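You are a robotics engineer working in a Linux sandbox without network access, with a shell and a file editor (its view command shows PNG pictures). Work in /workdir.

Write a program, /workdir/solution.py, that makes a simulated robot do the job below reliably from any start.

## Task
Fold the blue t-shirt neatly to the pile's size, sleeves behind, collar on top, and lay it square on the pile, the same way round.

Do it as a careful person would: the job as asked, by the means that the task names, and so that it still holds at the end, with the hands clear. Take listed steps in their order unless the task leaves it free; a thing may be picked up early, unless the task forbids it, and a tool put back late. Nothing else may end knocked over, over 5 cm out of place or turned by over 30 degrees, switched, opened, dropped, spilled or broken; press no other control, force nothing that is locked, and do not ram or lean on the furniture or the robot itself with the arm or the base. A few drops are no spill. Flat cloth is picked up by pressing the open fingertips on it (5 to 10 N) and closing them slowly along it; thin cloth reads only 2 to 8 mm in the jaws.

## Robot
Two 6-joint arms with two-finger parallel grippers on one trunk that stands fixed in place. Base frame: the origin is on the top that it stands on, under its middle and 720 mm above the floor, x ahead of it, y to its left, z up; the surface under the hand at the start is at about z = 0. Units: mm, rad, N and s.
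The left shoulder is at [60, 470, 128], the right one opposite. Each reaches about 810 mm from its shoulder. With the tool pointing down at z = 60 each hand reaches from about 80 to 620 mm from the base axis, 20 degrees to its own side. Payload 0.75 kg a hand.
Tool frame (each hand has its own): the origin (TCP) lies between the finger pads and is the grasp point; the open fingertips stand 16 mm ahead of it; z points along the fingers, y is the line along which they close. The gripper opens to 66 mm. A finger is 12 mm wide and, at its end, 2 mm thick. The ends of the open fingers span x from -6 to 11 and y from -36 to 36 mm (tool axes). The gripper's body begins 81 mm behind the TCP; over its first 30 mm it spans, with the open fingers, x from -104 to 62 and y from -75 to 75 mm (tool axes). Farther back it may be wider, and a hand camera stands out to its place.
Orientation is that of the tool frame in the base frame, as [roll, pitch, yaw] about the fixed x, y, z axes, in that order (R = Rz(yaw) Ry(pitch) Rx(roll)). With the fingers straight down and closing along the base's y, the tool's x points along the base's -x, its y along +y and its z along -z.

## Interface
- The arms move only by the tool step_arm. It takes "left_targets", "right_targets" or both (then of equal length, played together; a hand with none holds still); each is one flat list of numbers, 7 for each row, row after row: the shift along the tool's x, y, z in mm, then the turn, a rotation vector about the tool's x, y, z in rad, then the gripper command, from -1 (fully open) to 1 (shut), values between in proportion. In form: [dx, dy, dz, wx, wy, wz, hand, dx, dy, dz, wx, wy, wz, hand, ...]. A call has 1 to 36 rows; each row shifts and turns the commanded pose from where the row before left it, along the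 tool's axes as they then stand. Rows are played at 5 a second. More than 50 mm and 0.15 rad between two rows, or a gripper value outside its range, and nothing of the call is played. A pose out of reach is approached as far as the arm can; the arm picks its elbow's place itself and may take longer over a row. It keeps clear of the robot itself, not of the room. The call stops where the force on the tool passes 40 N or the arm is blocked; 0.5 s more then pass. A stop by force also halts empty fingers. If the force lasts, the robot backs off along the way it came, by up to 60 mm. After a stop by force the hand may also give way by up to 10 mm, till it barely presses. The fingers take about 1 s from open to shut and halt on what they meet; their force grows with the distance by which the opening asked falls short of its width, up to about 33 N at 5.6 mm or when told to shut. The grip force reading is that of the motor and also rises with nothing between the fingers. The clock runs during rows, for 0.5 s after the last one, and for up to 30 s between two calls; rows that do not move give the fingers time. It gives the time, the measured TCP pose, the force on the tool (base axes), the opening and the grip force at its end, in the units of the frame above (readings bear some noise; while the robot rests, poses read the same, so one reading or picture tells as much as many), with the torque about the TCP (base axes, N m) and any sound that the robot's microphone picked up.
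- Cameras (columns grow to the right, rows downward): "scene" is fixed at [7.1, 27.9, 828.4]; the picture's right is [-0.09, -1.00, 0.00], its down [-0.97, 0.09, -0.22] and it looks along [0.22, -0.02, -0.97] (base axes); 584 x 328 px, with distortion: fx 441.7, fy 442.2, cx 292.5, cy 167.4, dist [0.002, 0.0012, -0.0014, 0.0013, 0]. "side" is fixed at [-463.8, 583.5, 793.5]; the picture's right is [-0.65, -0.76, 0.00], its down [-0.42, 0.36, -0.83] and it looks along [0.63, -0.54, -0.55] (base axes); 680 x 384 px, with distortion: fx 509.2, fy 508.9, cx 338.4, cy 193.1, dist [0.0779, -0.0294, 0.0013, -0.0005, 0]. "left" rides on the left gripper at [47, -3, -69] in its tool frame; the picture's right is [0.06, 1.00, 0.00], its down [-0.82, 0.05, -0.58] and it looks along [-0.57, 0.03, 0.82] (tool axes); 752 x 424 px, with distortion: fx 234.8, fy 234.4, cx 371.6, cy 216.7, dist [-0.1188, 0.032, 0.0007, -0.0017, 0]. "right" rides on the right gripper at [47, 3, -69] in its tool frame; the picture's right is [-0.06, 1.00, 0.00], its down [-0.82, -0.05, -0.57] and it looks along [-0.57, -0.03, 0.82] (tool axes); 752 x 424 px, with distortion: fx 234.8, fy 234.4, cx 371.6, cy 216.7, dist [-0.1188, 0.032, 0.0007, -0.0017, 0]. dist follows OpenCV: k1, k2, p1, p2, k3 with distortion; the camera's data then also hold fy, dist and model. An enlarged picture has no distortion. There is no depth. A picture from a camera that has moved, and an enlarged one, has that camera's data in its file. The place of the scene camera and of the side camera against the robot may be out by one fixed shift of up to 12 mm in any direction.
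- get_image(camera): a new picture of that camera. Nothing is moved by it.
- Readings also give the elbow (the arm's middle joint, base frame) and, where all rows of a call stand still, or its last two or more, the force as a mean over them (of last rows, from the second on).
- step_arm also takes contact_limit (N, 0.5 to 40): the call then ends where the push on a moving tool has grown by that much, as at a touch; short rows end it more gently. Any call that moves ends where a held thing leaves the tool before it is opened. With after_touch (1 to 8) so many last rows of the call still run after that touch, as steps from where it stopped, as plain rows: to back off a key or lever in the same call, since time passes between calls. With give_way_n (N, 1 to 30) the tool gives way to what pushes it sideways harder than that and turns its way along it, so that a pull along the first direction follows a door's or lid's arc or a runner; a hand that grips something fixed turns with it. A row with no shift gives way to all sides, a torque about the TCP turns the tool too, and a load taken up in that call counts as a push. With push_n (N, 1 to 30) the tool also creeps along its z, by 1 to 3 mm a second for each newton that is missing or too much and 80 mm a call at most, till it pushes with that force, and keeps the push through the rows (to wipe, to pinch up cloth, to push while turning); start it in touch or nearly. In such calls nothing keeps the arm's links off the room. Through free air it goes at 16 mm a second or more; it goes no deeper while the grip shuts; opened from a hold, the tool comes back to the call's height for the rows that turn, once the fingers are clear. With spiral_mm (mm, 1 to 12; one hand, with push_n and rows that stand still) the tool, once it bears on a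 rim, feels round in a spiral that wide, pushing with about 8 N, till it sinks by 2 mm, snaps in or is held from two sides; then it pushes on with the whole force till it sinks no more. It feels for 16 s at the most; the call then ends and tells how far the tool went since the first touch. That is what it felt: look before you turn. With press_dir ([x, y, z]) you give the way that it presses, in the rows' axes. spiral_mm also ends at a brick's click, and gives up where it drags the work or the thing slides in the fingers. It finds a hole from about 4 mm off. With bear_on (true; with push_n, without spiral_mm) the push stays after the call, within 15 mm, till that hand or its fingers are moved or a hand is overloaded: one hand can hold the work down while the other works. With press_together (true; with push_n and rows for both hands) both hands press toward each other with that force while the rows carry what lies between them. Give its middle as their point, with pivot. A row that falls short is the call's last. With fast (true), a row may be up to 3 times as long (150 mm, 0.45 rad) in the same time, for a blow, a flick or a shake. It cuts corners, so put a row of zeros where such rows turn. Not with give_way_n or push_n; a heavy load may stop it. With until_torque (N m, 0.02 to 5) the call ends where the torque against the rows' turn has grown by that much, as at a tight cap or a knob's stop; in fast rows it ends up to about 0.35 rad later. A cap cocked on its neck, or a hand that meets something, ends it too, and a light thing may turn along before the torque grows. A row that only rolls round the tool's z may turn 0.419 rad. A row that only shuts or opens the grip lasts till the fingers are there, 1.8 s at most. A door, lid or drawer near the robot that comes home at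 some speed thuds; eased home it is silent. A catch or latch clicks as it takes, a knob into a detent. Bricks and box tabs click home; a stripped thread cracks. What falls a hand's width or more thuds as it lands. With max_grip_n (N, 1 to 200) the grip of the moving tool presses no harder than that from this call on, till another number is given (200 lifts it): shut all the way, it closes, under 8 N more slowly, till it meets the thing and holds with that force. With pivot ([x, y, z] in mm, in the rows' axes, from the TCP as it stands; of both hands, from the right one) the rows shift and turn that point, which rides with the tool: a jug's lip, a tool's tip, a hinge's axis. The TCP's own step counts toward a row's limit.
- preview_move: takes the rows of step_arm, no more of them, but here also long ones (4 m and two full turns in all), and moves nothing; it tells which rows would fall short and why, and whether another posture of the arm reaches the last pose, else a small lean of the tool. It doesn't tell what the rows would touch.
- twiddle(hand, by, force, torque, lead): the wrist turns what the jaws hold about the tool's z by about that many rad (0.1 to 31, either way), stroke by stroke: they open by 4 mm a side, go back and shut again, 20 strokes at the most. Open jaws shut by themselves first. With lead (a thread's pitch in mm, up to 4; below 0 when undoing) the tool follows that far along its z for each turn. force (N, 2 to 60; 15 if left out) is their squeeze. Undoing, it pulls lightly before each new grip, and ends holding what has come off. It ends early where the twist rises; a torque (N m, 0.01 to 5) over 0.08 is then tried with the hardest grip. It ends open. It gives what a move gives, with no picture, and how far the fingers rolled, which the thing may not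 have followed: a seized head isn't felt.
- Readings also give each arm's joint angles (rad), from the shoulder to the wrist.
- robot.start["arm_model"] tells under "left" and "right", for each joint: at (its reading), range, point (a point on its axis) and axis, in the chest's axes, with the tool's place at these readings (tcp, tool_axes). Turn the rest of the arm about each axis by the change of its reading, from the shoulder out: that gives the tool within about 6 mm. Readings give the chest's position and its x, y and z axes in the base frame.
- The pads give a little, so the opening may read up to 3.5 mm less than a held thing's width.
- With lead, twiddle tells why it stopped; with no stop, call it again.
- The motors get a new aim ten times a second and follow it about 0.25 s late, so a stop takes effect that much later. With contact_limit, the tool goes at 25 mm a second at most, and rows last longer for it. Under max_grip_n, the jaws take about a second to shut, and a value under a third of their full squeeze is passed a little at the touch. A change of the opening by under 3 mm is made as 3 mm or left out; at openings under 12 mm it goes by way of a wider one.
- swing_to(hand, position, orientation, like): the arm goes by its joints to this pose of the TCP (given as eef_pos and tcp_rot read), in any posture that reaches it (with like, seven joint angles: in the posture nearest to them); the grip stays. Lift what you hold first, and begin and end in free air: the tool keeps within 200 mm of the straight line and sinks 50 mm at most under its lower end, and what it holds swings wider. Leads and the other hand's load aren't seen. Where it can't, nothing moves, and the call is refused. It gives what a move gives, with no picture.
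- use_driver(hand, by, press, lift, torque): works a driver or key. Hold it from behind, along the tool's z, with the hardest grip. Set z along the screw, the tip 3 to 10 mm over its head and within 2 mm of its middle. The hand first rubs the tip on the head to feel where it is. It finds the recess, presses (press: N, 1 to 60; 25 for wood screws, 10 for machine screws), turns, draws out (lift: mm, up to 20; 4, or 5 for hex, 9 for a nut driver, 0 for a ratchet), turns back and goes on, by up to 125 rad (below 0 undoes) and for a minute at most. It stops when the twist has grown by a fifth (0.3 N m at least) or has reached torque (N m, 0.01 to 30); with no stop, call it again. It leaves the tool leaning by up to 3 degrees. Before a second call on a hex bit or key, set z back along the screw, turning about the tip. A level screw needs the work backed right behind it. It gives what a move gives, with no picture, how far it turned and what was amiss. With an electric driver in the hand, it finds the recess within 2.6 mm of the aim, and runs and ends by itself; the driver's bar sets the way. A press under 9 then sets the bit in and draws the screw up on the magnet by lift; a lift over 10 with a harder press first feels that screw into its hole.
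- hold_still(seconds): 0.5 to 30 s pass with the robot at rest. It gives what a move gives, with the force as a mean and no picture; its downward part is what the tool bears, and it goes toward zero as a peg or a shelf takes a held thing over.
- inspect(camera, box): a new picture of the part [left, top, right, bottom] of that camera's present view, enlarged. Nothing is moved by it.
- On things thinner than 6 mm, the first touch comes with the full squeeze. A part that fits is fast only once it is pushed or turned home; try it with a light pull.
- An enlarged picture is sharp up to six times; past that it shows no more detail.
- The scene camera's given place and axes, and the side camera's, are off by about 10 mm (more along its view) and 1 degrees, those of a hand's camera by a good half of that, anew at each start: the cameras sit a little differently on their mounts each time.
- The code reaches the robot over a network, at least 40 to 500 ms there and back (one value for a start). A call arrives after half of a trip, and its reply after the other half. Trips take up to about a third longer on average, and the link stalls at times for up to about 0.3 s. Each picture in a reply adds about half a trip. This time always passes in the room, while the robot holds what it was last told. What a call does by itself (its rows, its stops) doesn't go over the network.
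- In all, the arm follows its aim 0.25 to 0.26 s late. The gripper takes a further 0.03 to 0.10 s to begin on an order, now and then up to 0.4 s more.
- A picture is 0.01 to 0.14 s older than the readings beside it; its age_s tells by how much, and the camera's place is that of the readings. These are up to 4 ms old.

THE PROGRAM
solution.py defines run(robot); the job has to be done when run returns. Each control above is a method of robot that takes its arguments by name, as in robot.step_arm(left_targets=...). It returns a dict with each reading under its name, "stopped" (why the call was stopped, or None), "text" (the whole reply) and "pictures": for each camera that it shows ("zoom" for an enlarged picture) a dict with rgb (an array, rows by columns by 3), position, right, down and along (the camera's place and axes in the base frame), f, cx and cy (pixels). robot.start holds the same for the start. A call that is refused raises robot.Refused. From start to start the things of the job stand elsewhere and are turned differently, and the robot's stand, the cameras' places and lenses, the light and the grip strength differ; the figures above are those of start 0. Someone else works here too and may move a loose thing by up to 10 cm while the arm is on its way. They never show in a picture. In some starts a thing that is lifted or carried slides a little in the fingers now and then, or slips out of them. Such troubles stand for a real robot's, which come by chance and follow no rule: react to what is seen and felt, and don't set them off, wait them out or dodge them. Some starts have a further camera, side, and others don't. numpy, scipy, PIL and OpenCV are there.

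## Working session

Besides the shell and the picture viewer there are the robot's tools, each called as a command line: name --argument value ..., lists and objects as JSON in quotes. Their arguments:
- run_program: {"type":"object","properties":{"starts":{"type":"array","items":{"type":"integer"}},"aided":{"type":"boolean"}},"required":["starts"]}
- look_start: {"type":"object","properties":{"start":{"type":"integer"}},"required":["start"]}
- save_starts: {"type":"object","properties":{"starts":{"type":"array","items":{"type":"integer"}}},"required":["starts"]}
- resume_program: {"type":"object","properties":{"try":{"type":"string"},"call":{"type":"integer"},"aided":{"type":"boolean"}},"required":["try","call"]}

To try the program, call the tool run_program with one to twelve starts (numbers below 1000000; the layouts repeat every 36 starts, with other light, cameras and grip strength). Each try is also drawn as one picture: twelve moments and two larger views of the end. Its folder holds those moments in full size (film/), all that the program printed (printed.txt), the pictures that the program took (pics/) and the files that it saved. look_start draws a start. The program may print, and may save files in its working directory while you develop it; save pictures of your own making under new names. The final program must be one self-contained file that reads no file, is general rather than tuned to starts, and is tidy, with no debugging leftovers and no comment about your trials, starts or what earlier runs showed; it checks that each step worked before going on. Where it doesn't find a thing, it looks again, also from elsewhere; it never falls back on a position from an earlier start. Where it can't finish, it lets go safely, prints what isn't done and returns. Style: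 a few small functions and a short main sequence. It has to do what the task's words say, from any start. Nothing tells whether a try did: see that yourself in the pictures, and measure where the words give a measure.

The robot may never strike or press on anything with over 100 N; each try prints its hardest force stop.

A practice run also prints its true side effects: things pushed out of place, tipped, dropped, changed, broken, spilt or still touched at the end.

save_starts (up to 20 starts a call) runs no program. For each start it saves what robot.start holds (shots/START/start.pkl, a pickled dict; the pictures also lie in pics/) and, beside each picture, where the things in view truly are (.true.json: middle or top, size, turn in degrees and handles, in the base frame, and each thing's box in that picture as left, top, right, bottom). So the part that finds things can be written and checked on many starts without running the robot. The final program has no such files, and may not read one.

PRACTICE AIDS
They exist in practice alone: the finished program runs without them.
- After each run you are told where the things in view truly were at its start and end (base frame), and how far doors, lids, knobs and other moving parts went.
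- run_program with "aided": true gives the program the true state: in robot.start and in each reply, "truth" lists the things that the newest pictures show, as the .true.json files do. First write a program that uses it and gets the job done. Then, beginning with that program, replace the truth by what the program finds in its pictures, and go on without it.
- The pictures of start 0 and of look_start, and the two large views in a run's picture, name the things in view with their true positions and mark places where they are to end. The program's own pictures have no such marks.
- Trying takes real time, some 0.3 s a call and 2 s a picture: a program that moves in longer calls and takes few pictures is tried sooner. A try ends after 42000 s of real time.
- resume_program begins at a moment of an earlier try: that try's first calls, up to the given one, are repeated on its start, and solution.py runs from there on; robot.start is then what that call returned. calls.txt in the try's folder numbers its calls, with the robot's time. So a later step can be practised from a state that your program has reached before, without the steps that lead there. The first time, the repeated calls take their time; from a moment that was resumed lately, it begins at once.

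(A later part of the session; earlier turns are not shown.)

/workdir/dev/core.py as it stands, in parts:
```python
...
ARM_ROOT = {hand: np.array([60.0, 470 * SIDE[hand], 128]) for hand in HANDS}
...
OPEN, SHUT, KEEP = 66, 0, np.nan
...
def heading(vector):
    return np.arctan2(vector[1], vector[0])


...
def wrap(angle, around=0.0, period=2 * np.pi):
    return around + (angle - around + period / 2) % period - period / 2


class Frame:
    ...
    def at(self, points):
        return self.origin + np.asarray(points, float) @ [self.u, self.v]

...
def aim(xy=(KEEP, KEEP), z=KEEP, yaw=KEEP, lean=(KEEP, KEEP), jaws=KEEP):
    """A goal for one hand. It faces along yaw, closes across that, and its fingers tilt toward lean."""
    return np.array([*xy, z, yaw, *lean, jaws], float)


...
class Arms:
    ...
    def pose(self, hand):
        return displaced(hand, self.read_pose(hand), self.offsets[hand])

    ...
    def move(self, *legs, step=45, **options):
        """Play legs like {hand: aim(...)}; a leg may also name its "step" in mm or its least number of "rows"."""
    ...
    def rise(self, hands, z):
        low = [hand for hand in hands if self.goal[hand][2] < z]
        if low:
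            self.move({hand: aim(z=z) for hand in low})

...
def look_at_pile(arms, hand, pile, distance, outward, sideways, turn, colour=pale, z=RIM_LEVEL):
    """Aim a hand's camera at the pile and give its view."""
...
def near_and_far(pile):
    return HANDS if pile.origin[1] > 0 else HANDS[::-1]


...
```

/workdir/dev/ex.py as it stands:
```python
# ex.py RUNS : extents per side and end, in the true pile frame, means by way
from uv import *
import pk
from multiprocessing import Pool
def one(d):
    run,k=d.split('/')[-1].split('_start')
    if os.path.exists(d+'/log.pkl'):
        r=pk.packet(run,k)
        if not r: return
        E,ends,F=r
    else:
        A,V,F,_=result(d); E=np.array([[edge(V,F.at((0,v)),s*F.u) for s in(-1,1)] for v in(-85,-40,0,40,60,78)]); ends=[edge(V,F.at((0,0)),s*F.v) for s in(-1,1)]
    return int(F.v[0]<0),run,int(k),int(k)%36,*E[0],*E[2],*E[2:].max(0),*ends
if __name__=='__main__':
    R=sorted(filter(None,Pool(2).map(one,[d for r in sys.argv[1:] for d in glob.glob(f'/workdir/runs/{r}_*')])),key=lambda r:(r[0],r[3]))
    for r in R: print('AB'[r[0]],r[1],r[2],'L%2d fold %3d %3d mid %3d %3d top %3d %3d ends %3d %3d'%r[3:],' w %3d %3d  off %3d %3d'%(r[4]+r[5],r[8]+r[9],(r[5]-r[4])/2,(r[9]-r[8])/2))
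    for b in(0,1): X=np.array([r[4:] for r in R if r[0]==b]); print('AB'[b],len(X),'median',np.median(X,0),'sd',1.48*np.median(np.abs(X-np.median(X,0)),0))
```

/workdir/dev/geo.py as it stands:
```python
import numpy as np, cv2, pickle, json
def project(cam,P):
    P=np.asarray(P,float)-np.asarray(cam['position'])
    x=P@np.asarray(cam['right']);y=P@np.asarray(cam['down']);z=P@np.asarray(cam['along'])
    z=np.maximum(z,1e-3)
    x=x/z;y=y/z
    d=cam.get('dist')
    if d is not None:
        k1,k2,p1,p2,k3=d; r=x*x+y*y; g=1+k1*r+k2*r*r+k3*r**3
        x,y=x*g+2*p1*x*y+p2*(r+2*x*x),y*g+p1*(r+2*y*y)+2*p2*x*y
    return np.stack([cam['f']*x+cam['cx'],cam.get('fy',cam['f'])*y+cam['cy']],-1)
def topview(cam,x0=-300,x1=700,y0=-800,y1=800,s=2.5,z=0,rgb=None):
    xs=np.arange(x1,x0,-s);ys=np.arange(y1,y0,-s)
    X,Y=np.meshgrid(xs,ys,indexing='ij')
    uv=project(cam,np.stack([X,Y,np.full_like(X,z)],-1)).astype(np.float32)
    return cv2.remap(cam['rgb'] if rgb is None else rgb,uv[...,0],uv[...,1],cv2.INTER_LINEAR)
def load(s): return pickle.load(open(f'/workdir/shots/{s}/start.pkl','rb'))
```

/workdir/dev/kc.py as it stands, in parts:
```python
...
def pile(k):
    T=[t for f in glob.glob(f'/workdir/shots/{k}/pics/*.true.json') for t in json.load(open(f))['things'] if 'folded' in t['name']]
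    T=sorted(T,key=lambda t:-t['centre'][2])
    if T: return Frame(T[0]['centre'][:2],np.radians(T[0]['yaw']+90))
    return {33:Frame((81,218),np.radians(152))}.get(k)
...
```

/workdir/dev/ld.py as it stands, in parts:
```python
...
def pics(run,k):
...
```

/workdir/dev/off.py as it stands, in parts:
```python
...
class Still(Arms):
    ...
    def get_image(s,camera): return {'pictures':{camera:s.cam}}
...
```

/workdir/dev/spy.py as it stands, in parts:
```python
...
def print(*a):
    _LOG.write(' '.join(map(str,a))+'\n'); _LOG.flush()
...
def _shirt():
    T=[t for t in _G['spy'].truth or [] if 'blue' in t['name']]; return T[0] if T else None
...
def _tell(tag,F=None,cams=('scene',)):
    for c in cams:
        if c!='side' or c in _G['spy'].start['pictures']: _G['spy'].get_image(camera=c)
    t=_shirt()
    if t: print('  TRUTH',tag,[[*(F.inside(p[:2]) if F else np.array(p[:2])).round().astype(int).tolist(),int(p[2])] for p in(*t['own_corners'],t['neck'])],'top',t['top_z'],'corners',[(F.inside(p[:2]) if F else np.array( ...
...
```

View /workdir/view/a.png

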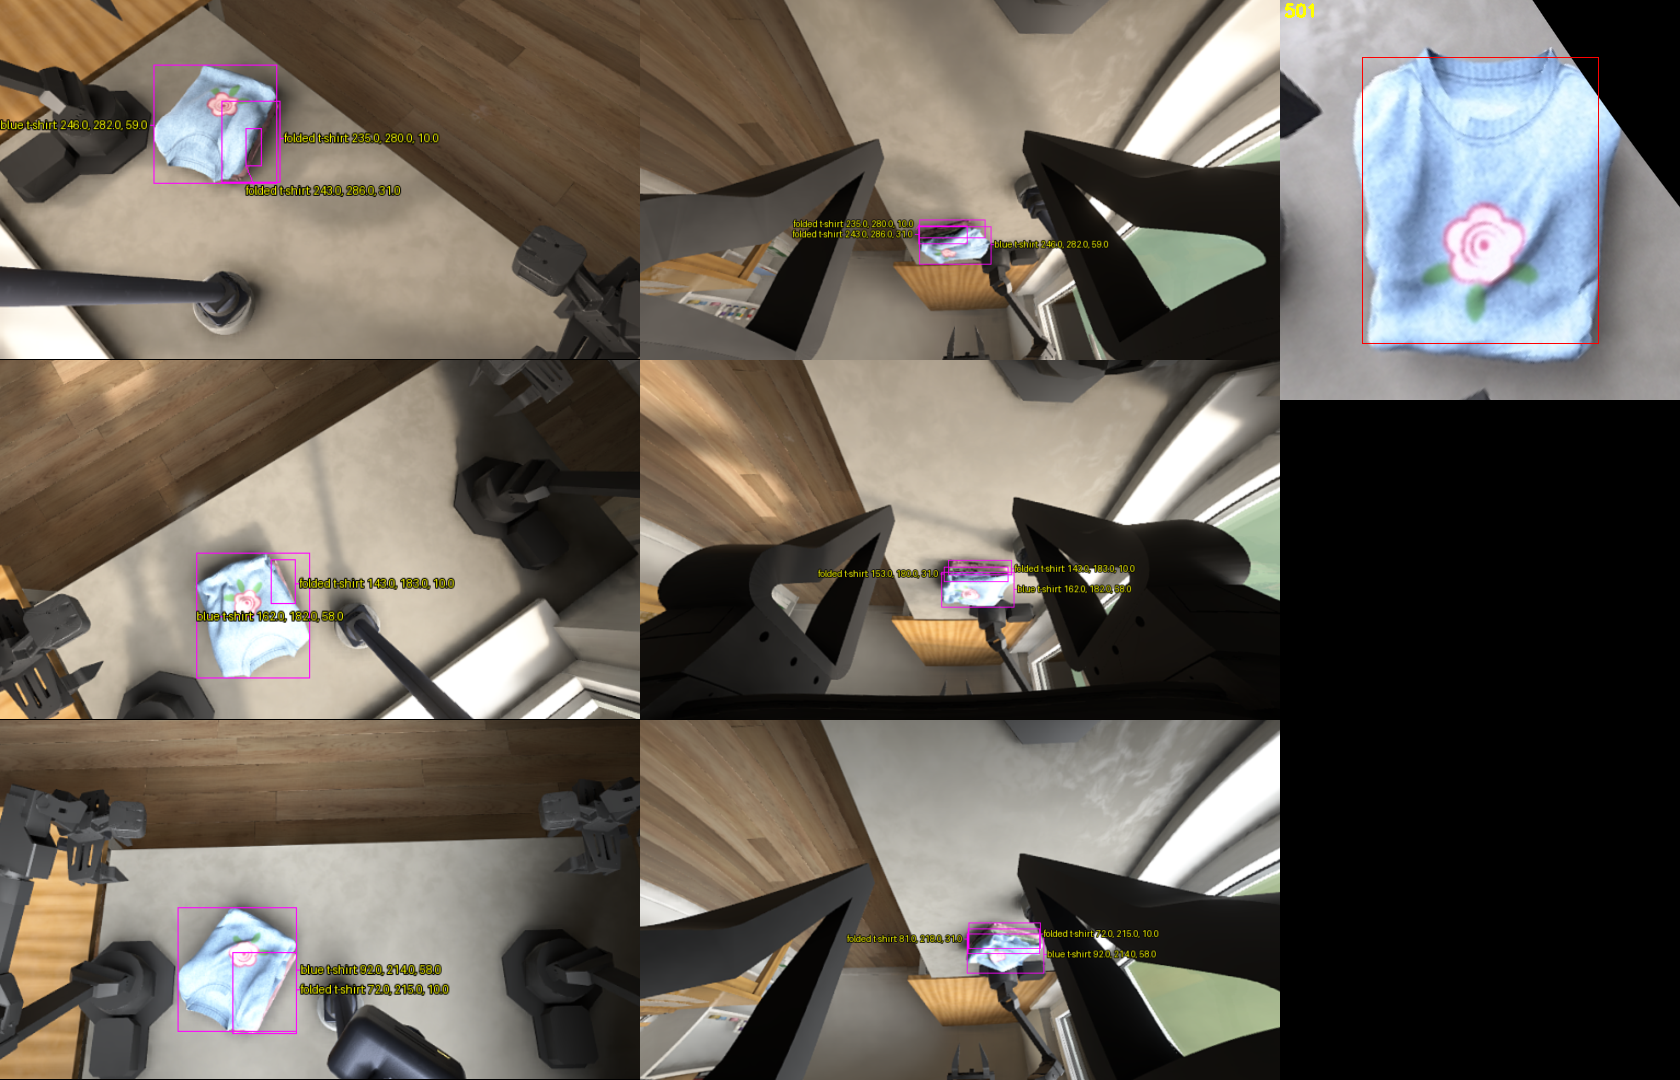

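```bash
cd /workdir/dev; python3 ex.py 045 046 047 052 053 054
```

```text
A 052 435 L 3 fold  92  89 mid  97  93 top  97  96 ends 110 110  w 181 193  off  -1   0
A 046 402 L 6 fold  76  92 mid  94 102 top 101 102 ends 125 102  w 168 203  off   8   0
A 047 294 L 6 fold  72  95 mid  83 106 top  88 106 ends 116 101  w 167 194  off  11   9
A 046 403 L 7 fold  76  90 mid  89  97 top  93  98 ends 122 106  w 166 191  off   7   2
A 046 404 L 8 fold  90  85 mid  93  94 top  99  98 ends 121 102  w 175 197  off  -2   0
A 046 408 L12 fold  89  85 mid  91  95 top  94  98 ends 115 111  w 174 192  off  -2   2
A 052 444 L12 fold  82  93 mid  85 102 top  87 106 ends 119 100  w 175 193  off   5   9
A 053 480 L12 fold  91  91 mid 101  94 top 106  95 ends 117 104  w 182 201  off   0  -5
A 046 409 L13 fold  82  84 mid  89 100 top  90 104 ends 112 102  w 166 194  off   1   7
A 053 481 L13 fold  85  76 mid  87  89 top  90  93 ends 117  90  w 161 183  off  -4   1
A 046 410 L14 fold  81  85 mid  88  99 top  90 106 ends 119  99  w 166 196  off   2   8
A 053 482 L14 fold  90  86 mid  95  92 top  99  94 ends 119 101  w 176 193  off  -2  -2
A 046 411 L15 fold  88  82 mid  89  92 top  91  98 ends 116 110  w 170 189  off  -3   3
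A 053 483 L15 fold  83  87 mid  92  89 top 100  89 ends 113 103  w 170 189  off   2  -5
A 047 412 L16 fold  88  84 mid  99  92 top 102 101 ends 122  45  w 172 203  off  -2   0
A 052 448 L16 fold  87  86 mid 102  91 top 102  96 ends 122 107  w 173 198  off   0  -3
A 053 484 L16 fold  72  93 mid 103  98 top 103 108 ends 115 103  w 165 211  off  10   2
A 047 413 L17 fold  75  98 mid  75 116 top  76 122 ends 117 111  w 173 198  off  11  23
A 053 485 L17 fold  88  93 mid  91 103 top  93 106 ends 122 103  w 181 199  off   2   6
A 053 487 L19 fold  84  91 mid  94  91 top 101  91 ends 120 105  w 175 192  off   3  -5
A 052 417 L21 fold  74  82 mid  98  97 top  98 100 ends 112 114  w 156 198  off   4   1
A 053 489 L21 fold  91  86 mid  90  92 top  90  97 ends 124 101  w 177 187  off  -2   3
A 053 490 L22 fold  93  93 mid  94  97 top  94 101 ends 119 109  w 186 195  off   0   3
A 053 491 L23 fold  91  83 mid 100  85 top 102  85 ends 118 100  w 174 187  off  -4  -8
A 054 492 L24 fold  93  85 mid  93  91 top  93  95 ends 115 109  w 178 188  off  -4   1
A 054 493 L25 fold  80  82 mid  96  84 top 101  84 ends 114 105  w 162 185  off   1  -8
A 054 502 L34 fold  86  89 mid 101  94 top 112  97 ends 120 102  w 175 209  off   1  -7
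A 054 503 L35 fold  80  87 mid  87 101 top  96 105 ends 113 103  w 167 201  off   3   4
B 045 364 L 4 fold  87  93 mid  90  95 top  94 100 ends 108 116  w 180 194  off   3   3
B 046 400 L 4 fold  95  91 mid  87  95 top  87  95 ends 118 107  w 186 182  off  -2   4
B 045 365 L 5 fold 103  87 mid 108 100 top 118 104 ends 112 117  w 190 222  off  -8  -7
B 046 401 L 5 fold  96  93 mid 117  93 top 118 100 ends 120 119  w 189 218  off  -1  -9
B 047 365 L 5 fold  87  89 mid  98 102 top 105 109 ends 114 112  w 176 214  off   1   2
B 047 401 L 5 fold  99  84 mid 106 100 top 106 106 ends 110 111  w 183 212  off  -7   0
B 052 473 L 5 fold  95  78 mid 104  83 top 112  88 ends 114 117  w 173 200  off  -8 -12
B 052 437 L 5 fold  97  84 mid 110  87 top 117  89 ends 108 122  w 181 206  off  -6 -14
B 045 369 L 9 fold  85  83 mid  87  96 top  90 100 ends 109 117  w 168 190  off  -1   5
B 046 405 L 9 fold  87  86 mid  88 100 top  89 102 ends 115 106  w 173 191  off   0   6
B 045 370 L10 fold  78  90 mid  81  98 top  84  98 ends 116 105  w 168 182  off   6   7
B 046 406 L10 fold  77  90 mid  95 103 top  97 111 ends 118  94  w 167 208  off   6   7
B 047 406 L10 fold  85  92 mid  85 107 top  94 122 ends 116 110  w 177 216  off   3  14
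B 045 335 L11 fold  77  93 mid  86  94 top  92 101 ends 120 108  w 170 193  off   8   4
B 046 407 L11 fold  86  94 mid  96 101 top  96 110 ends 121 101  w 180 206  off   4   7
B 047 407 L11 fold  89  92 mid  87 103 top  91 114 ends 114 112  w 181 205  off   1  11
B 045 378 L18 fold  77 101 mid 100 103 top 111 103 ends 119 121  w 178 214  off  12  -4
B 047 414 L18 fold  75 102 mid  95  89 top  99  89 ends 120 105  w 177 188  off  13  -5
B 047 378 L18 fold  80  88 mid  92  92 top  99  98 ends 110 108  w 168 197  off   4   0
B 047 306 L18 fold  83  92 mid  98  93 top 103  97 ends 114 109  w 175 200  off   4  -3
B 052 450 L18 fold  88  95 mid 103  92 top 109  96 ends 108 123  w 183 205  off   3  -6
B 053 486 L18 fold  93  88 mid  97 108 top 100 108 ends 120 105  w 181 208  off  -2   4
B 045 380 L20 fold  86  89 mid  93 105 top  93 106 ends 133  89  w 175 199  off   1   6
B 047 416 L20 fold  80  88 mid  92  89 top  96  89 ends 131  82  w 168 185  off   4  -3
B 053 488 L20 fold  82  93 mid  94 103 top 101 114 ends 129 104  w 175 215  off   5   6
B 045 386 L26 fold  85  86 mid  92  93 top  92  98 ends 113 104  w 171 190  off   0   3
B 054 494 L26 fold  94  91 mid  93 109 top  93 117 ends 121 105  w 185 210  off  -1  12
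B 045 387 L27 fold  81  92 mid  87 100 top  94 103 ends 115 106  w 173 197  off   5   4
B 052 423 L27 fold  90  84 mid  92  95 top  98 101 ends 113 107  w 174 199  off  -3   1
B 054 495 L27 fold  92  86 mid  90  86 top  93  86 ends 122 104  w 178 179  off  -3  -3
B 052 424 L28 fold  75  91 mid  91  94 top  97  94 ends 119 104  w 166 191  off   8  -1
B 054 496 L28 fold  79  96 mid  96  99 top 100 108 ends 123  96  w 175 208  off   8   4
B 045 317 L29 fold 109  70 mid  97  91 top  97 107 ends 113 109  w 179 204  off -19   5
B 052 425 L29 fold  99  79 mid 100  94 top 100 108 ends 118 106  w 178 208  off -10   4
B 054 497 L29 fold  89  70 mid  88  87 top  88 102 ends 104 105  w 159 190  off  -9   7
B 045 390 L30 fold  74  96 mid  85 102 top  94 106 ends 112 111  w 170 200  off  11   6
B 052 426 L30 fold  65 102 mid  79 105 top  86 115 ends 115 116  w 167 201  off  18  14
B 054 498 L30 fold  70  92 mid  86 106 top  89 107 ends 119 102  w 162 196  off  11   9
B 054 499 L31 fold  82  90 mid  86 103 top  86 103 ends 120 106  w 172 189  off   4   8
B 047 356 L32 fold  90  88 mid  88 106 top  88 112 ends 112 110  w 178 200  off  -1  12
B 054 500 L32 fold  76  90 mid  88 103 top  95 109 ends 115 100  w 166 204  off   7   7
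B 045 393 L33 fold  90  83 mid  95  90 top 101  90 ends 115 109  w 173 191  off  -3  -5
B 052 429 L33 fold  90  87 mid  94  87 top  96  90 ends 107 119  w 177 186  off  -1  -3
B 054 501 L33 fold  86  90 mid  90  98 top 100 110 ends 121 110  w 176 210  off   2   5
A 28 median [ 85.5  86.5  93.   94.   96.5  98.  117.5 103. ] sd [7.4 5.2 5.9 4.4 7.4 5.9 3.7 3.7]
B 44 median [ 86.   90.   92.   98.   96.  103.  115.  107.5] sd [8.9 4.4 7.4 7.4 5.9 8.1 5.9 5.2]
```

```bash
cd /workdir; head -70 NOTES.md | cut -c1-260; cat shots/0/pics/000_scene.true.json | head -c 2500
```

```text
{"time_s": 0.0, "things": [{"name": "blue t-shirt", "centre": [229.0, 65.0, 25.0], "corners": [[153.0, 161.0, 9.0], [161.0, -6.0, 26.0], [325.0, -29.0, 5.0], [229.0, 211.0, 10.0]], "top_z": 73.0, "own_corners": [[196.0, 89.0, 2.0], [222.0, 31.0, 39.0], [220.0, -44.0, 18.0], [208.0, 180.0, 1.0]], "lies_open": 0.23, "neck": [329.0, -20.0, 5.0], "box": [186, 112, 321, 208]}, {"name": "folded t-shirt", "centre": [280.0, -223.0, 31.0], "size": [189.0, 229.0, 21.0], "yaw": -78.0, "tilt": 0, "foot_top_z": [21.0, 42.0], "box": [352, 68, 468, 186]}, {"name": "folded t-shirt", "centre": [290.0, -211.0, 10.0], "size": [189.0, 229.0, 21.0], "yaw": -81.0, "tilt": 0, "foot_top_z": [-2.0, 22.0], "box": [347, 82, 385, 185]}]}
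```

```bash
cd /workdir/dev; cat > tz.py <<'EOF'
from off import *
for run in sys.argv[1:]:
  for d in sorted(glob.glob(f'/workdir/runs/{run}_*')):
    k=d.split('start')[-1]; P=pics(run,k)
    T=[(p[0],x) for p in P if p[4] for x in p[4] if 'blue' in x['name']]
    s=[x for w,x in T if 'measure_strip' in w]; t=T[-1][1]
    print(run,k,'L%2d'%(int(k)%36),'strip top',s[-1]['top_z'] if s else None,'mid z',s[-1]['centre'][2] if s else None,'open',s[-1]['lies_open'] if s else None,'| packet top',t['top_z'],'mid z',t['centre'][2],'corner z',[c[2] for c in t['corners']],'open',t['lies_open'],{k:v for k,v in t.items() if k not in('name','centre','corners','top_z','own_corners','lies_open','neck','box')})
EOF
python3 tz.py 047 052; cat sv.py; cat real.py; cat rs2.py; cat b4.py
```

```text
047 294 L 6 strip top 24.0 mid z 8.0 open 0.5 | packet top 82.0 mid z 59.0 corner z [63.0, 64.0, 58.0, 51.0] open 0.28 {}
047 306 L18 strip top 23.0 mid z 8.0 open 0.49 | packet top 85.0 mid z 57.0 corner z [61.0, 65.0, 57.0, 48.0] open 0.29 {}
047 356 L32 strip top 32.0 mid z 9.0 open 0.51 | packet top 81.0 mid z 57.0 corner z [59.0, 49.0, 48.0, 71.0] open 0.29 {}
047 365 L 5 strip top 26.0 mid z 7.0 open 0.52 | packet top 82.0 mid z 55.0 corner z [56.0, 59.0, 47.0, 54.0] open 0.32 {}
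047 378 L18 strip top 25.0 mid z 8.0 open 0.49 | packet top 81.0 mid z 57.0 corner z [68.0, 61.0, 60.0, 48.0] open 0.3 {}
047 401 L 5 strip top 24.0 mid z 8.0 open 0.52 | packet top 87.0 mid z 57.0 corner z [68.0, 53.0, 53.0, 58.0] open 0.31 {}
047 406 L10 strip top 29.0 mid z 9.0 open 0.49 | packet top 78.0 mid z 56.0 corner z [59.0, 50.0, 41.0, 68.0] open 0.3 {}
047 407 L11 strip top 28.0 mid z 7.0 open 0.51 | packet top 81.0 mid z 57.0 corner z [57.0, 64.0, 43.0, 58.0] open 0.3 {}
047 412 L16 strip top 23.0 mid z 7.0 open 0.51 | packet top 79.0 mid z 56.0 corner z [68.0, 48.0, 42.0, 67.0] open 0.3 {}
047 413 L17 strip top 22.0 mid z 7.0 open 0.52 | packet top 85.0 mid z 55.0 corner z [52.0, 69.0, 31.0, 50.0] open 0.3 {}
047 414 L18 strip top 28.0 mid z 8.0 open 0.49 | packet top 87.0 mid z 59.0 corner z [70.0, 64.0, 47.0, 47.0] open 0.28 {}
047 416 L20 strip top 32.0 mid z 9.0 open 0.49 | packet top 84.0 mid z 59.0 corner z [56.0, 64.0, 56.0, 48.0] open 0.27 {}
052 417 L21 strip top 27.0 mid z 8.0 open 0.52 | packet top 84.0 mid z 56.0 corner z [55.0, 59.0, 46.0, 64.0] open 0.31 {}
052 423 L27 strip top 23.0 mid z 8.0 open 0.5 | packet top 88.0 mid z 58.0 corner z [67.0, 53.0, 57.0, 50.0] open 0.29 {}
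052 424 L28 strip top 24.0 mid z 8.0 open 0.49 | packet top 84.0 mid z 58.0 corner z [71.0, 48.0, 52.0, 58.0] open 0.28 {}
052 425 L29 strip top 32.0 mid z 10.0 open 0.5 | packet top 80.0 mid z 57.0 corner z [56.0, 55.0, 51.0, 52.0] open 0.29 {}
052 426 L30 strip top 28.0 mid z 8.0 open 0.5 | packet top 82.0 mid z 58.0 corner z [66.0, 43.0, 49.0, 62.0] open 0.29 {}
052 429 L33 strip top 30.0 mid z 8.0 open 0.5 | packet top 80.0 mid z 57.0 corner z [69.0, 57.0, 50.0, 72.0] open 0.29 {}
052 435 L 3 strip top 23.0 mid z 7.0 open 0.52 | packet top 84.0 mid z 58.0 corner z [70.0, 52.0, 57.0, 62.0] open 0.29 {}
052 437 L 5 strip top 25.0 mid z 7.0 open 0.51 | packet top 84.0 mid z 54.0 corner z [61.0, 55.0, 42.0, 67.0] open 0.31 {}
052 444 L12 strip top 25.0 mid z 8.0 open 0.51 | packet top 83.0 mid z 59.0 corner z [64.0, 44.0, 43.0, 63.0] open 0.28 {}
052 448 L16 strip top 24.0 mid z 8.0 open 0.51 | packet top 87.0 mid z 57.0 corner z [61.0, 58.0, 49.0, 71.0] open 0.3 {}
052 450 L18 strip top 28.0 mid z 8.0 open 0.51 | packet top 84.0 mid z 55.0 corner z [59.0, 60.0, 58.0, 35.0] open 0.31 {}
052 473 L 5 strip top 29.0 mid z 8.0 open 0.5 | packet top 81.0 mid z 55.0 corner z [50.0, 53.0, 42.0, 61.0] open 0.31 {}
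from off import *
# sv.py run : slanted end views (far hand), enlarged
run=sys.argv[1]; ims=[];lab=[]
for d in sorted(glob.glob(f'/workdir/runs/{run}_*'),key=lambda d:int(d.split('start')[-1])):
    k=d.split('start')[-1]
    if len(sys.argv)>2 and k not in sys.argv[2].split(','): continue
    P=pics(run,k); Q=[p for p in P if '_finish' in p[0] and p[1] in HANDS]
    if len(Q)<2: continue
    c=rgb(Q[1][2]); F=pile_of(P[::-1]); x,y=project(c,(*F.origin,45)); im=cv2.getRectSubPix(c['rgb'][...,::-1].copy(),(300,210),(x,y))
    ims.append(cv2.resize(im[::-1,::-1],(400,280),interpolation=cv2.INTER_CUBIC)); lab.append(k)
sheet(ims,4,'/workdir/view/a.png',lab,1)
def _setup(s):
    def stage(tag,F=lambda r,*a:r): return lambda r,*a:_tell(tag,F(r,*a))
    _hook('spread',stage('spread')); _hook('lay_collar',stage('collar'))
    _hook('fold_sides',lambda r,a,f:_tell('strip',_G.pop('strip')),lambda a,f:_G.__setitem__('strip',f))
    _hook('carry',lambda r,*a,**k:_tell('lay',_G['strip'],('scene','side')) if 'strip' in _G and LAYPICS else None,cls=Arms)
    _hook('measure_strip',lambda r,a,f:_tell('fold',r[0],()))
    _hook('take_strip',lambda r,*a:print('HOLDS',r))
    _hook('landing_errors',lambda r,*a:print('errors',r))
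    v=_VAR.get(round(float(np.sum(s.start['left_eef_pos'])+np.sum(s.start['right_eef_pos'])),1),{}); globals().update(v); print('VARIANT',v)
def _finish(s):
    a=_G['arms']; P=_pile(); print('FINISH'); _tell('end',P,('scene','side'))
    n,f=near_and_far(P); look_at_pile(a,n,P,340,0,0,0); _tell('end',P,()); a.park([n]); look_at_pile(a,f,P,260,.9,0,0); a.park([f])
LAYPICS=True
"rs2.py RUN START 'extra code' -> solution.py that redoes lay_on_pile from the logged fold frame; prints the call to resume at"
import sys,pickle,re,subprocess,numpy as np
run,k=sys.argv[1:3]; d=f'/workdir/runs/{run}_start{k}'; L=pickle.load(open(d+'/log.pkl','rb')); T=open(d+'/log.txt').read()
call=int(re.findall(r'^(\d+) lay_on_pile',T,re.M)[0])-1; w=[float(x) for x in re.findall(r'WIDTH ([\d.]+)',T)][4]
g=[e for e in L if e[0].startswith('lay_on_pile')][0][2]; P=[e[1:] for e in L if e[0]=='pile'][-1]; hs=('left','right') if P[0][1]>0 else ('right','left')
tip=lambda a:a[:2]+12*np.sin(np.linalg.norm(a[4:6]))*a[4:6]/np.linalg.norm(a[4:6])
n,f=tip(g[hs[0]]),tip(g[hs[1]]); ang=np.arctan2(*(n-f)[::-1])+np.pi/2
open('/tmp/body.py','w').write((open(sys.argv[3]).read() if len(sys.argv)>3 else '')+'''
def body(arms,pile,way):
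    fold=Frame(%r,%r); _tell('fold',fold,()); [print('    WIDTH',%r) for _ in range(5)]
    _hook('carry',lambda r,*a,**k:_tell('hang',pile,('scene','side','left','right')),cls=Arms)
    lay_on_pile(arms,fold,%r,pile,way)
'''%(((n+f)/2).tolist(),float(ang),w,w))
subprocess.run(['python3','rs.py',run,k,'/tmp/body.py']); print('resume',f'{run}_start{k}','call',call,'width',w)
import os
MORE={'near':0.35,'far':0.35}
def astride(frame, holds, v, z, lifted=0.0, jaws=KEEP, **pace):
    goals, least = {}, 0
    for hand, (u, lean) in holds.items():
        inward = -np.sign(u) * frame.u
        goals[hand] = aim(frame.at((u, v)), z, heading(inward), inward * max(lean + MORE['near' if u>0 else 'far'] * lifted, least), jaws)
        taken = nearest_lean(hand, goals[hand])
        goals[hand][:3] += tilt(taken).apply((0, 0, TO_TIPS))
        least = 1.2 - taken @ inward
    shift = sum(into_reach(hand, goal[:2], goal[2]) for hand, goal in goals.items())
    for goal in goals.values():
        goal[:2] += shift
    return dict(goals, **pace)
```

```bash
cd /workdir/dev; cat rs.py; cat spy.py; grep -n -E "^[0-9]+ (lay_on_pile|check_result|_finish|run)" ../runs/052_start444/log.txt | cut -c1-200
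```

```text
"rs.py RUN START 'body' [core] -> solution.py that restores offsets/pile and runs body(arms,pile,way)"
import sys,pickle,re,numpy as np
run,k,body=sys.argv[1:4]; d=f'/workdir/runs/{run}_start{k}'; L=pickle.load(open(d+'/log.pkl','rb')); T=open(d+'/log.txt').read()
O=[e[1] for e in L if e[0]=='offsets'][-1]; P=[e[1:] for e in L if e[0]=='pile'][-1]
M=[[float(x) for x in m.split(',')] for m in re.findall(r'array\(\[(.*?)\]\)',re.findall(r'MOUNT (.*)',T)[-1])]
s=open(sys.argv[4] if len(sys.argv)>4 else 'core.py').read()+open('spy.py').read()+open('real.py').read()+'_VAR={}\n'
s+='''
def fold_shirt(arms):
    arms.offsets={h:np.array(o) for h,o in %r.items()}; arms.mounts={h:np.array(m) for h,m in zip(HANDS,%r)}
    for h in HANDS: arms.take_measured(h,arms.opening(h))
    pile=Frame(%r,%r); way=-np.sign(pile.v[0]); _G['pile']=pile; _REC.append(('offsets',dict(arms.offsets))); _REC.append(('pile',pile.origin,pile.angle))
    body(arms,pile,way)
'''%({h:o.tolist() for h,o in O.items()},M,P[0].tolist(),float(P[1]))
open('/workdir/solution.py','w').write(s+open(body).read())


# ======================= dev only =======================
import sys as _sys, time as _time, pickle as _pickle, traceback as _tb
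np.set_printoptions(suppress=True,precision=1,linewidth=200)
_LOG=open('log.txt','w'); _REC=[]; _G={}
def print(*a):
    _LOG.write(' '.join(map(str,a))+'\n'); _LOG.flush()
_BODY=np.array([[x,y,z] for x in np.linspace(-104,62,6) for y in np.linspace(-75,75,5) for z in(-81,-111)]+[[x,y,z] for x in(47,85) for y in(-22,22) for z in(-55,-100)]+[[x,y,z] for x in(-30,30) for y in(-30,30) for z in(-160,-200,-230)]+[[0,y,z] for y in(-36,36) for z in(-40,16)])
_W={}
def _where():
    f=_sys._getframe(2); n=[]
    while f and f.f_code.co_name not in('run','_run'):
        if f.f_code.co_name not in('move','carry','picture','__init__','<dictcomp>','<listcomp>','_w','<lambda>','fold_shirt','carry_exactly'): n.append(f.f_code.co_name)
        f=f.f_back
    return '.'.join(n[::-1])
def _warn(tag,poses):
    P={h:p+R.apply(_BODY) for h,(p,R) in poses.items()}; d={'hands':np.linalg.norm(P['left'][:,None]-P['right'],axis=2).min()-30}
    for h,Q in P.items():
        x=np.interp(Q[:,2],[100,420],[0,-100]); d['pole'+h[0]]=(np.hypot(Q[:,0]-x,Q[:,1])-np.where(Q[:,2]<105,48,22)).min()-20
        d['window'+h[0]]=570-Q[:,0].max(); d['base'+h[0]]=np.linalg.norm((Q-ARM_ROOT[h])[:,:2],axis=1).min()-70
    for k,v in d.items():
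        if v<_W.get((tag,k),0): _W[tag,k]=v
class Spy:
    def __init__(s,robot): s.r=robot; s.start=robot.start; s.Refused=robot.Refused; s.truth=robot.start.get('truth'); s.n=0; s.dry=type(robot).__name__=='Fake'
    def step_arm(s,**a):
        tag=_where(); t0=_time.time(); A=_G['arms']; r=s.r.step_arm(**a); s.n+=1
        print('%d %s wall %.0f clock %s %s'%(s.n,tag,_time.time()-t0,r.get('clock'),r['stopped'] or ''))
        for h in HANDS:
            if h+'_targets' in a:
                R=Rotation.from_euler('xyz',r[h+'_tcp_rot']); M=R.as_matrix()
                print('    %s cmd %s off %s rot %s tilt %.0f cross %.0f F %s w %.1f gf %.0f'%(h[0],A.sent[h][0].round(),r[h+'_eef_pos']-A.sent[h][0],np.degrees((R*A.sent[h][1].inv()).as_rotvec()),np.degrees(np.arccos(np.clip(-M[2,2],-1,1))),np.degrees(np.arcsin(M[2,1])),r[h+'_force'],r[h+'_gripper_width'],r[h+'_grip_force']))
        x=[e for e in r['text'].split('chest axes')[1].split('\n')[1:] if e.strip()]+[e for e in r['text'].split('clock')[0].split('\n') if e.strip() and not s.dry]
        if x and x!=_G.get('x'): print('    TEXT',' '.join(x)[:400])
        _G['x']=x; _REC.append((tag,{k:v for k,v in r.items() if k not in('text','pictures')},dict(A.goal)))
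        return r
    def get_image(s,camera):
        r=s.r.get_image(camera=camera); s.n+=1
        if r.get('truth'): s.truth=r['truth']
        _REC.append(('pic '+camera,{k:v for k,v in r['pictures'][camera].items() if k!='rgb'},r.get('truth'),_where())); return r
    def __getattr__(s,k): return getattr(s.r,k)
def _shirt():
    T=[t for t in _G['spy'].truth or [] if 'blue' in t['name']]; return T[0] if T else None
def _pile():
    if _G['spy'].dry and 'pile' not in _G: _G['pile']=Frame((75,215),np.radians(151))
    T=sorted([t for t in _G['spy'].truth or [] if 'folded' in t['name']],key=lambda t:-t['centre'][2])
    if T and T[0]['centre'][2]>25: _G['pile']=Frame(T[0]['centre'][:2],np.radians(T[0]['yaw']+90))
    return _G.get('pile')
def _tell(tag,F=None,cams=('scene',)):
    for c in cams:
        if c!='side' or c in _G['spy'].start['pictures']: _G['spy'].get_image(camera=c)
    t=_shirt()
    if t: print('  TRUTH',tag,[[*(F.inside(p[:2]) if F else np.array(p[:2])).round().astype(int).tolist(),int(p[2])] for p in(*t['own_corners'],t['neck'])],'top',t['top_z'],'corners',[(F.inside(p[:2]) if F else np.array(p[:2])).round().astype(int).tolist() for p in t['corners']])
def _hook(name,after=None,before=None,cls=None):
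    f=getattr(cls,name) if cls else globals()[name]
    def _w(*a,**k):
        if before: before(*a,**k)
        r=f(*a,**k); q=after(r,*a,**k) if after else None
        return r if q is None else q
    setattr(cls,name,_w) if cls else globals().__setitem__(name,_w)
def _fit(r,view,outline,frame,spot,*a):
    if _G.get('quiet'): _G['quiet'].append(r[1]); return (frame,1) if _G['spy'].dry else None
    print('    FIT %.2f moved'%r[1],frame.inside(r[0].at(spot))-spot,'turn %.0f'%np.degrees(r[0].angle-frame.angle)); _REC.append(('fit',r[0].origin,r[0].angle,r[0].flip,r[1])); _G['frame']=r[0]
    if outline is PILE and _pile(): print('      vs truth',_pile().inside(r[0].at(spot))-spot,'%.0f'%np.degrees(wrap(r[0].angle-_pile().angle)))
    if _G['spy'].dry and a[1]<150: return frame,1
def _reconciled(r,arms,views,pile):
    q=np.array(_G.pop('quiet')[1:]).reshape(5,-1); print('  VOTE %.3f %.3f'%(q[0].mean(),q[1].mean()),'scores',(q[-1]*100).astype(int)); print('  MOUNT',[m for m in arms.mounts.values()])
    if _G['spy'].dry: arms.offsets={h:np.zeros(8) for h in HANDS}
    print('  OFFSETS',*[np.degrees(o) for o in arms.offsets.values()]); _REC.append(('offsets',dict(arms.offsets))); return _pilecheck('near',r)
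def _pilecheck(tag,F):
    P=_pile()
    if P: print('  PILE',tag,P.inside(F.origin),'turn %.1f'%np.degrees(wrap(F.angle-P.angle)))
    _REC.append(('pile',F.origin,F.angle))
    if _G['spy'].dry: return P
_plan=Arms.plan
def _plan2(s,leg,hands,step):
    tag=_where().replace('._plan2','')
    for row in _plan(s,leg,hands,step): _warn(tag,row[1]); yield row
Arms.plan=_plan2
_hook('__init__',lambda r,s,robot:_G.__setitem__('arms',s),cls=Arms)
_hook('fit',_fit)
_hook('pile_guesses',lambda r,a:[_pilecheck('guess',g) or g for g in r])
_hook('reconcile',_reconciled,lambda *a:_G.__setitem__('quiet',[0]))
_hook('find_end',lambda r,a,h,tip,out:print('    END moved',Frame(tip,heading(out)).inside(r)) or (tip if _G['spy'].dry or _G.get('ghost') else None))
_hook('middle_across',lambda r,a,h,p,*k:print('    WIDTH',r[1]) or ((p,180,r[2]) if _G['spy'].dry or _G.get('ghost') else None))
_hook('free_place',lambda r,*a:print('  STRIP at',r.origin))
_run=run
def run(robot):
    _G['spy']=s=Spy(robot); t0=_time.time(); _pile()
    try: _setup(s); _run(s); _finish(s)
    except Exception: print('CRASH',_tb.format_exc())
    print('WARN',' '.join('%s/%s:%d'%(*k,v) for k,v in _W.items() if v<-10)); print('total wall %.0f'%(_time.time()-t0)); _pickle.dump(_REC,open('log.pkl','wb'))
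def _finish(s): pass
204:117 lay_on_pile.take_strip wall 2 clock 189.2 
207:118 lay_on_pile.take_strip.pinch wall 1 clock 190.7 
210:119 lay_on_pile.take_strip.pinch wall 16 clock 192.4 
213:120 lay_on_pile.take_strip.pinch.press_and_shut wall 118 clock 196.8 
217:121 lay_on_pile wall 152 clock 202.3 
220:122 lay_on_pile wall 43 clock 203.8 
223:123 lay_on_pile wall 36 clock 205.3 
226:124 lay_on_pile wall 35 clock 206.8 
229:125 lay_on_pile wall 58 clock 208.8 
232:126 lay_on_pile wall 44 clock 210.3 
235:127 lay_on_pile wall 56 clock 211.9 
238:128 lay_on_pile.let_go.open_jaws wall 36 clock 213.0 
241:129 lay_on_pile.let_go.open_jaws wall 132 clock 219.7 
244:130 lay_on_pile.let_go wall 23 clock 221.1 
247:131 check_result.park.rise wall 2 clock 222.4 
250:132 check_result.park wall 2 clock 225.7 
253:133 check_result.look_at_pile wall 1 clock 227.5 
261:138 _finish.look_at_pile wall 1 clock 233.0 
264:140 _finish.park wall 1 clock 235.4 
266:141 _finish.look_at_pile wall 2 clock 238.7 
268:143 _finish.park wall 2 clock 242.5 
```

```bash
cd /workdir/dev; cat > b5.py <<'EOF'
def body(arms,pile,way):
    near,far=near_and_far(pile)
    def tell(tag):
        _tell(tag,pile,('scene','side')); t=_shirt(); print('   MID',t['centre'],t['lies_open'])
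    def profile():
        arms.move({far:aim(pile.at((-190,-40)),150,heading(pile.u),pile.u*1.0,OPEN)},{far:aim(z=95)}); arms.robot.get_image(camera=far); arms.rise([far],150)
    tell('before'); look_at_pile(arms,near,pile,340,0,0,0); profile()
    for u,v,yaw in ((45,-92,pile.angle),(-45,-92,pile.angle),(65,-20,pile.angle+np.pi/2),(-65,-20,pile.angle+np.pi/2)):
        xy=pile.at((u,v)); yaw=wrap(yaw,heading(xy-ARM_ROOT[near][:2]),np.pi)
        if u<0: arms.move({far:aim(pile.at((-330,0)),220)})
        arms.move({near:aim(xy,130,yaw,(0,0),OPEN)},dict({near:aim(z=72)},step=20))
        arms.move(dict({near:aim()},rows=7),push_n=8); arms.goal[near][2]=arms.pose(near)[0][2]; print('  pressed at',arms.pose(near)[0])
        tell('pressed'); arms.move(dict({near:aim(z=140)},step=20)); tell('after %d %d'%(u,v))
    look_at_pile(arms,near,pile,340,0,0,0); profile(); tell('done')
def _finish(s): pass
EOF
python3 rs.py 052 444 b5.py; python3 -c "import ast;ast.parse(open('/workdir/solution.py').read())"; sed -n 128,134p ../runs/052_start444/calls.txt
```

```text
128 213.0 s step_arm
129 219.7 s step_arm
130 221.1 s step_arm
131 222.4 s step_arm
132 225.7 s step_arm
133 227.5 s step_arm
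134 227.9 s get_image
```

resume_program --try "052_start444" --call 132 --aided true

```text
start 444: the program ran to its end; ended at 280 s after 36 calls; force stops 0; side effects: none; picture: runs/055_start444/film.png
truly, at the start (base frame, mm): blue t-shirt middle [253.0, 76.0, 25.0], its own corners (two of the hem, then the upper outer ends) [[213.0, 73.0, 2.0], [270.0, 45.0, 39.0], [318.0, -13.0, 18.0], [164.0, 151.0, 1.0]], the middle of its top edge [385.0, 76.0, 5.0], 23% lying open; folded t-shirt middle [144.0, -208.0, 31.0], turned -112.0 degrees; folded t-shirt middle [153.0, -204.0, 10.0], turned -115.0 degrees
truly, at the end (base frame, mm): blue t-shirt middle [128.0, -205.0, 56.0], its own corners (two of the hem, then the upper outer ends) [[198.0, -190.0, 50.0], [163.0, -271.0, 53.0], [199.0, -212.0, 61.0], [183.0, -203.0, 46.0]], the middle of its top edge [241.0, -253.0, 43.0], 29% lying open; folded t-shirt middle [144.0, -208.0, 31.0], turned -112.0 degrees; folded t-shirt middle [153.0, -204.0, 10.0], turned -115.0 degrees
```

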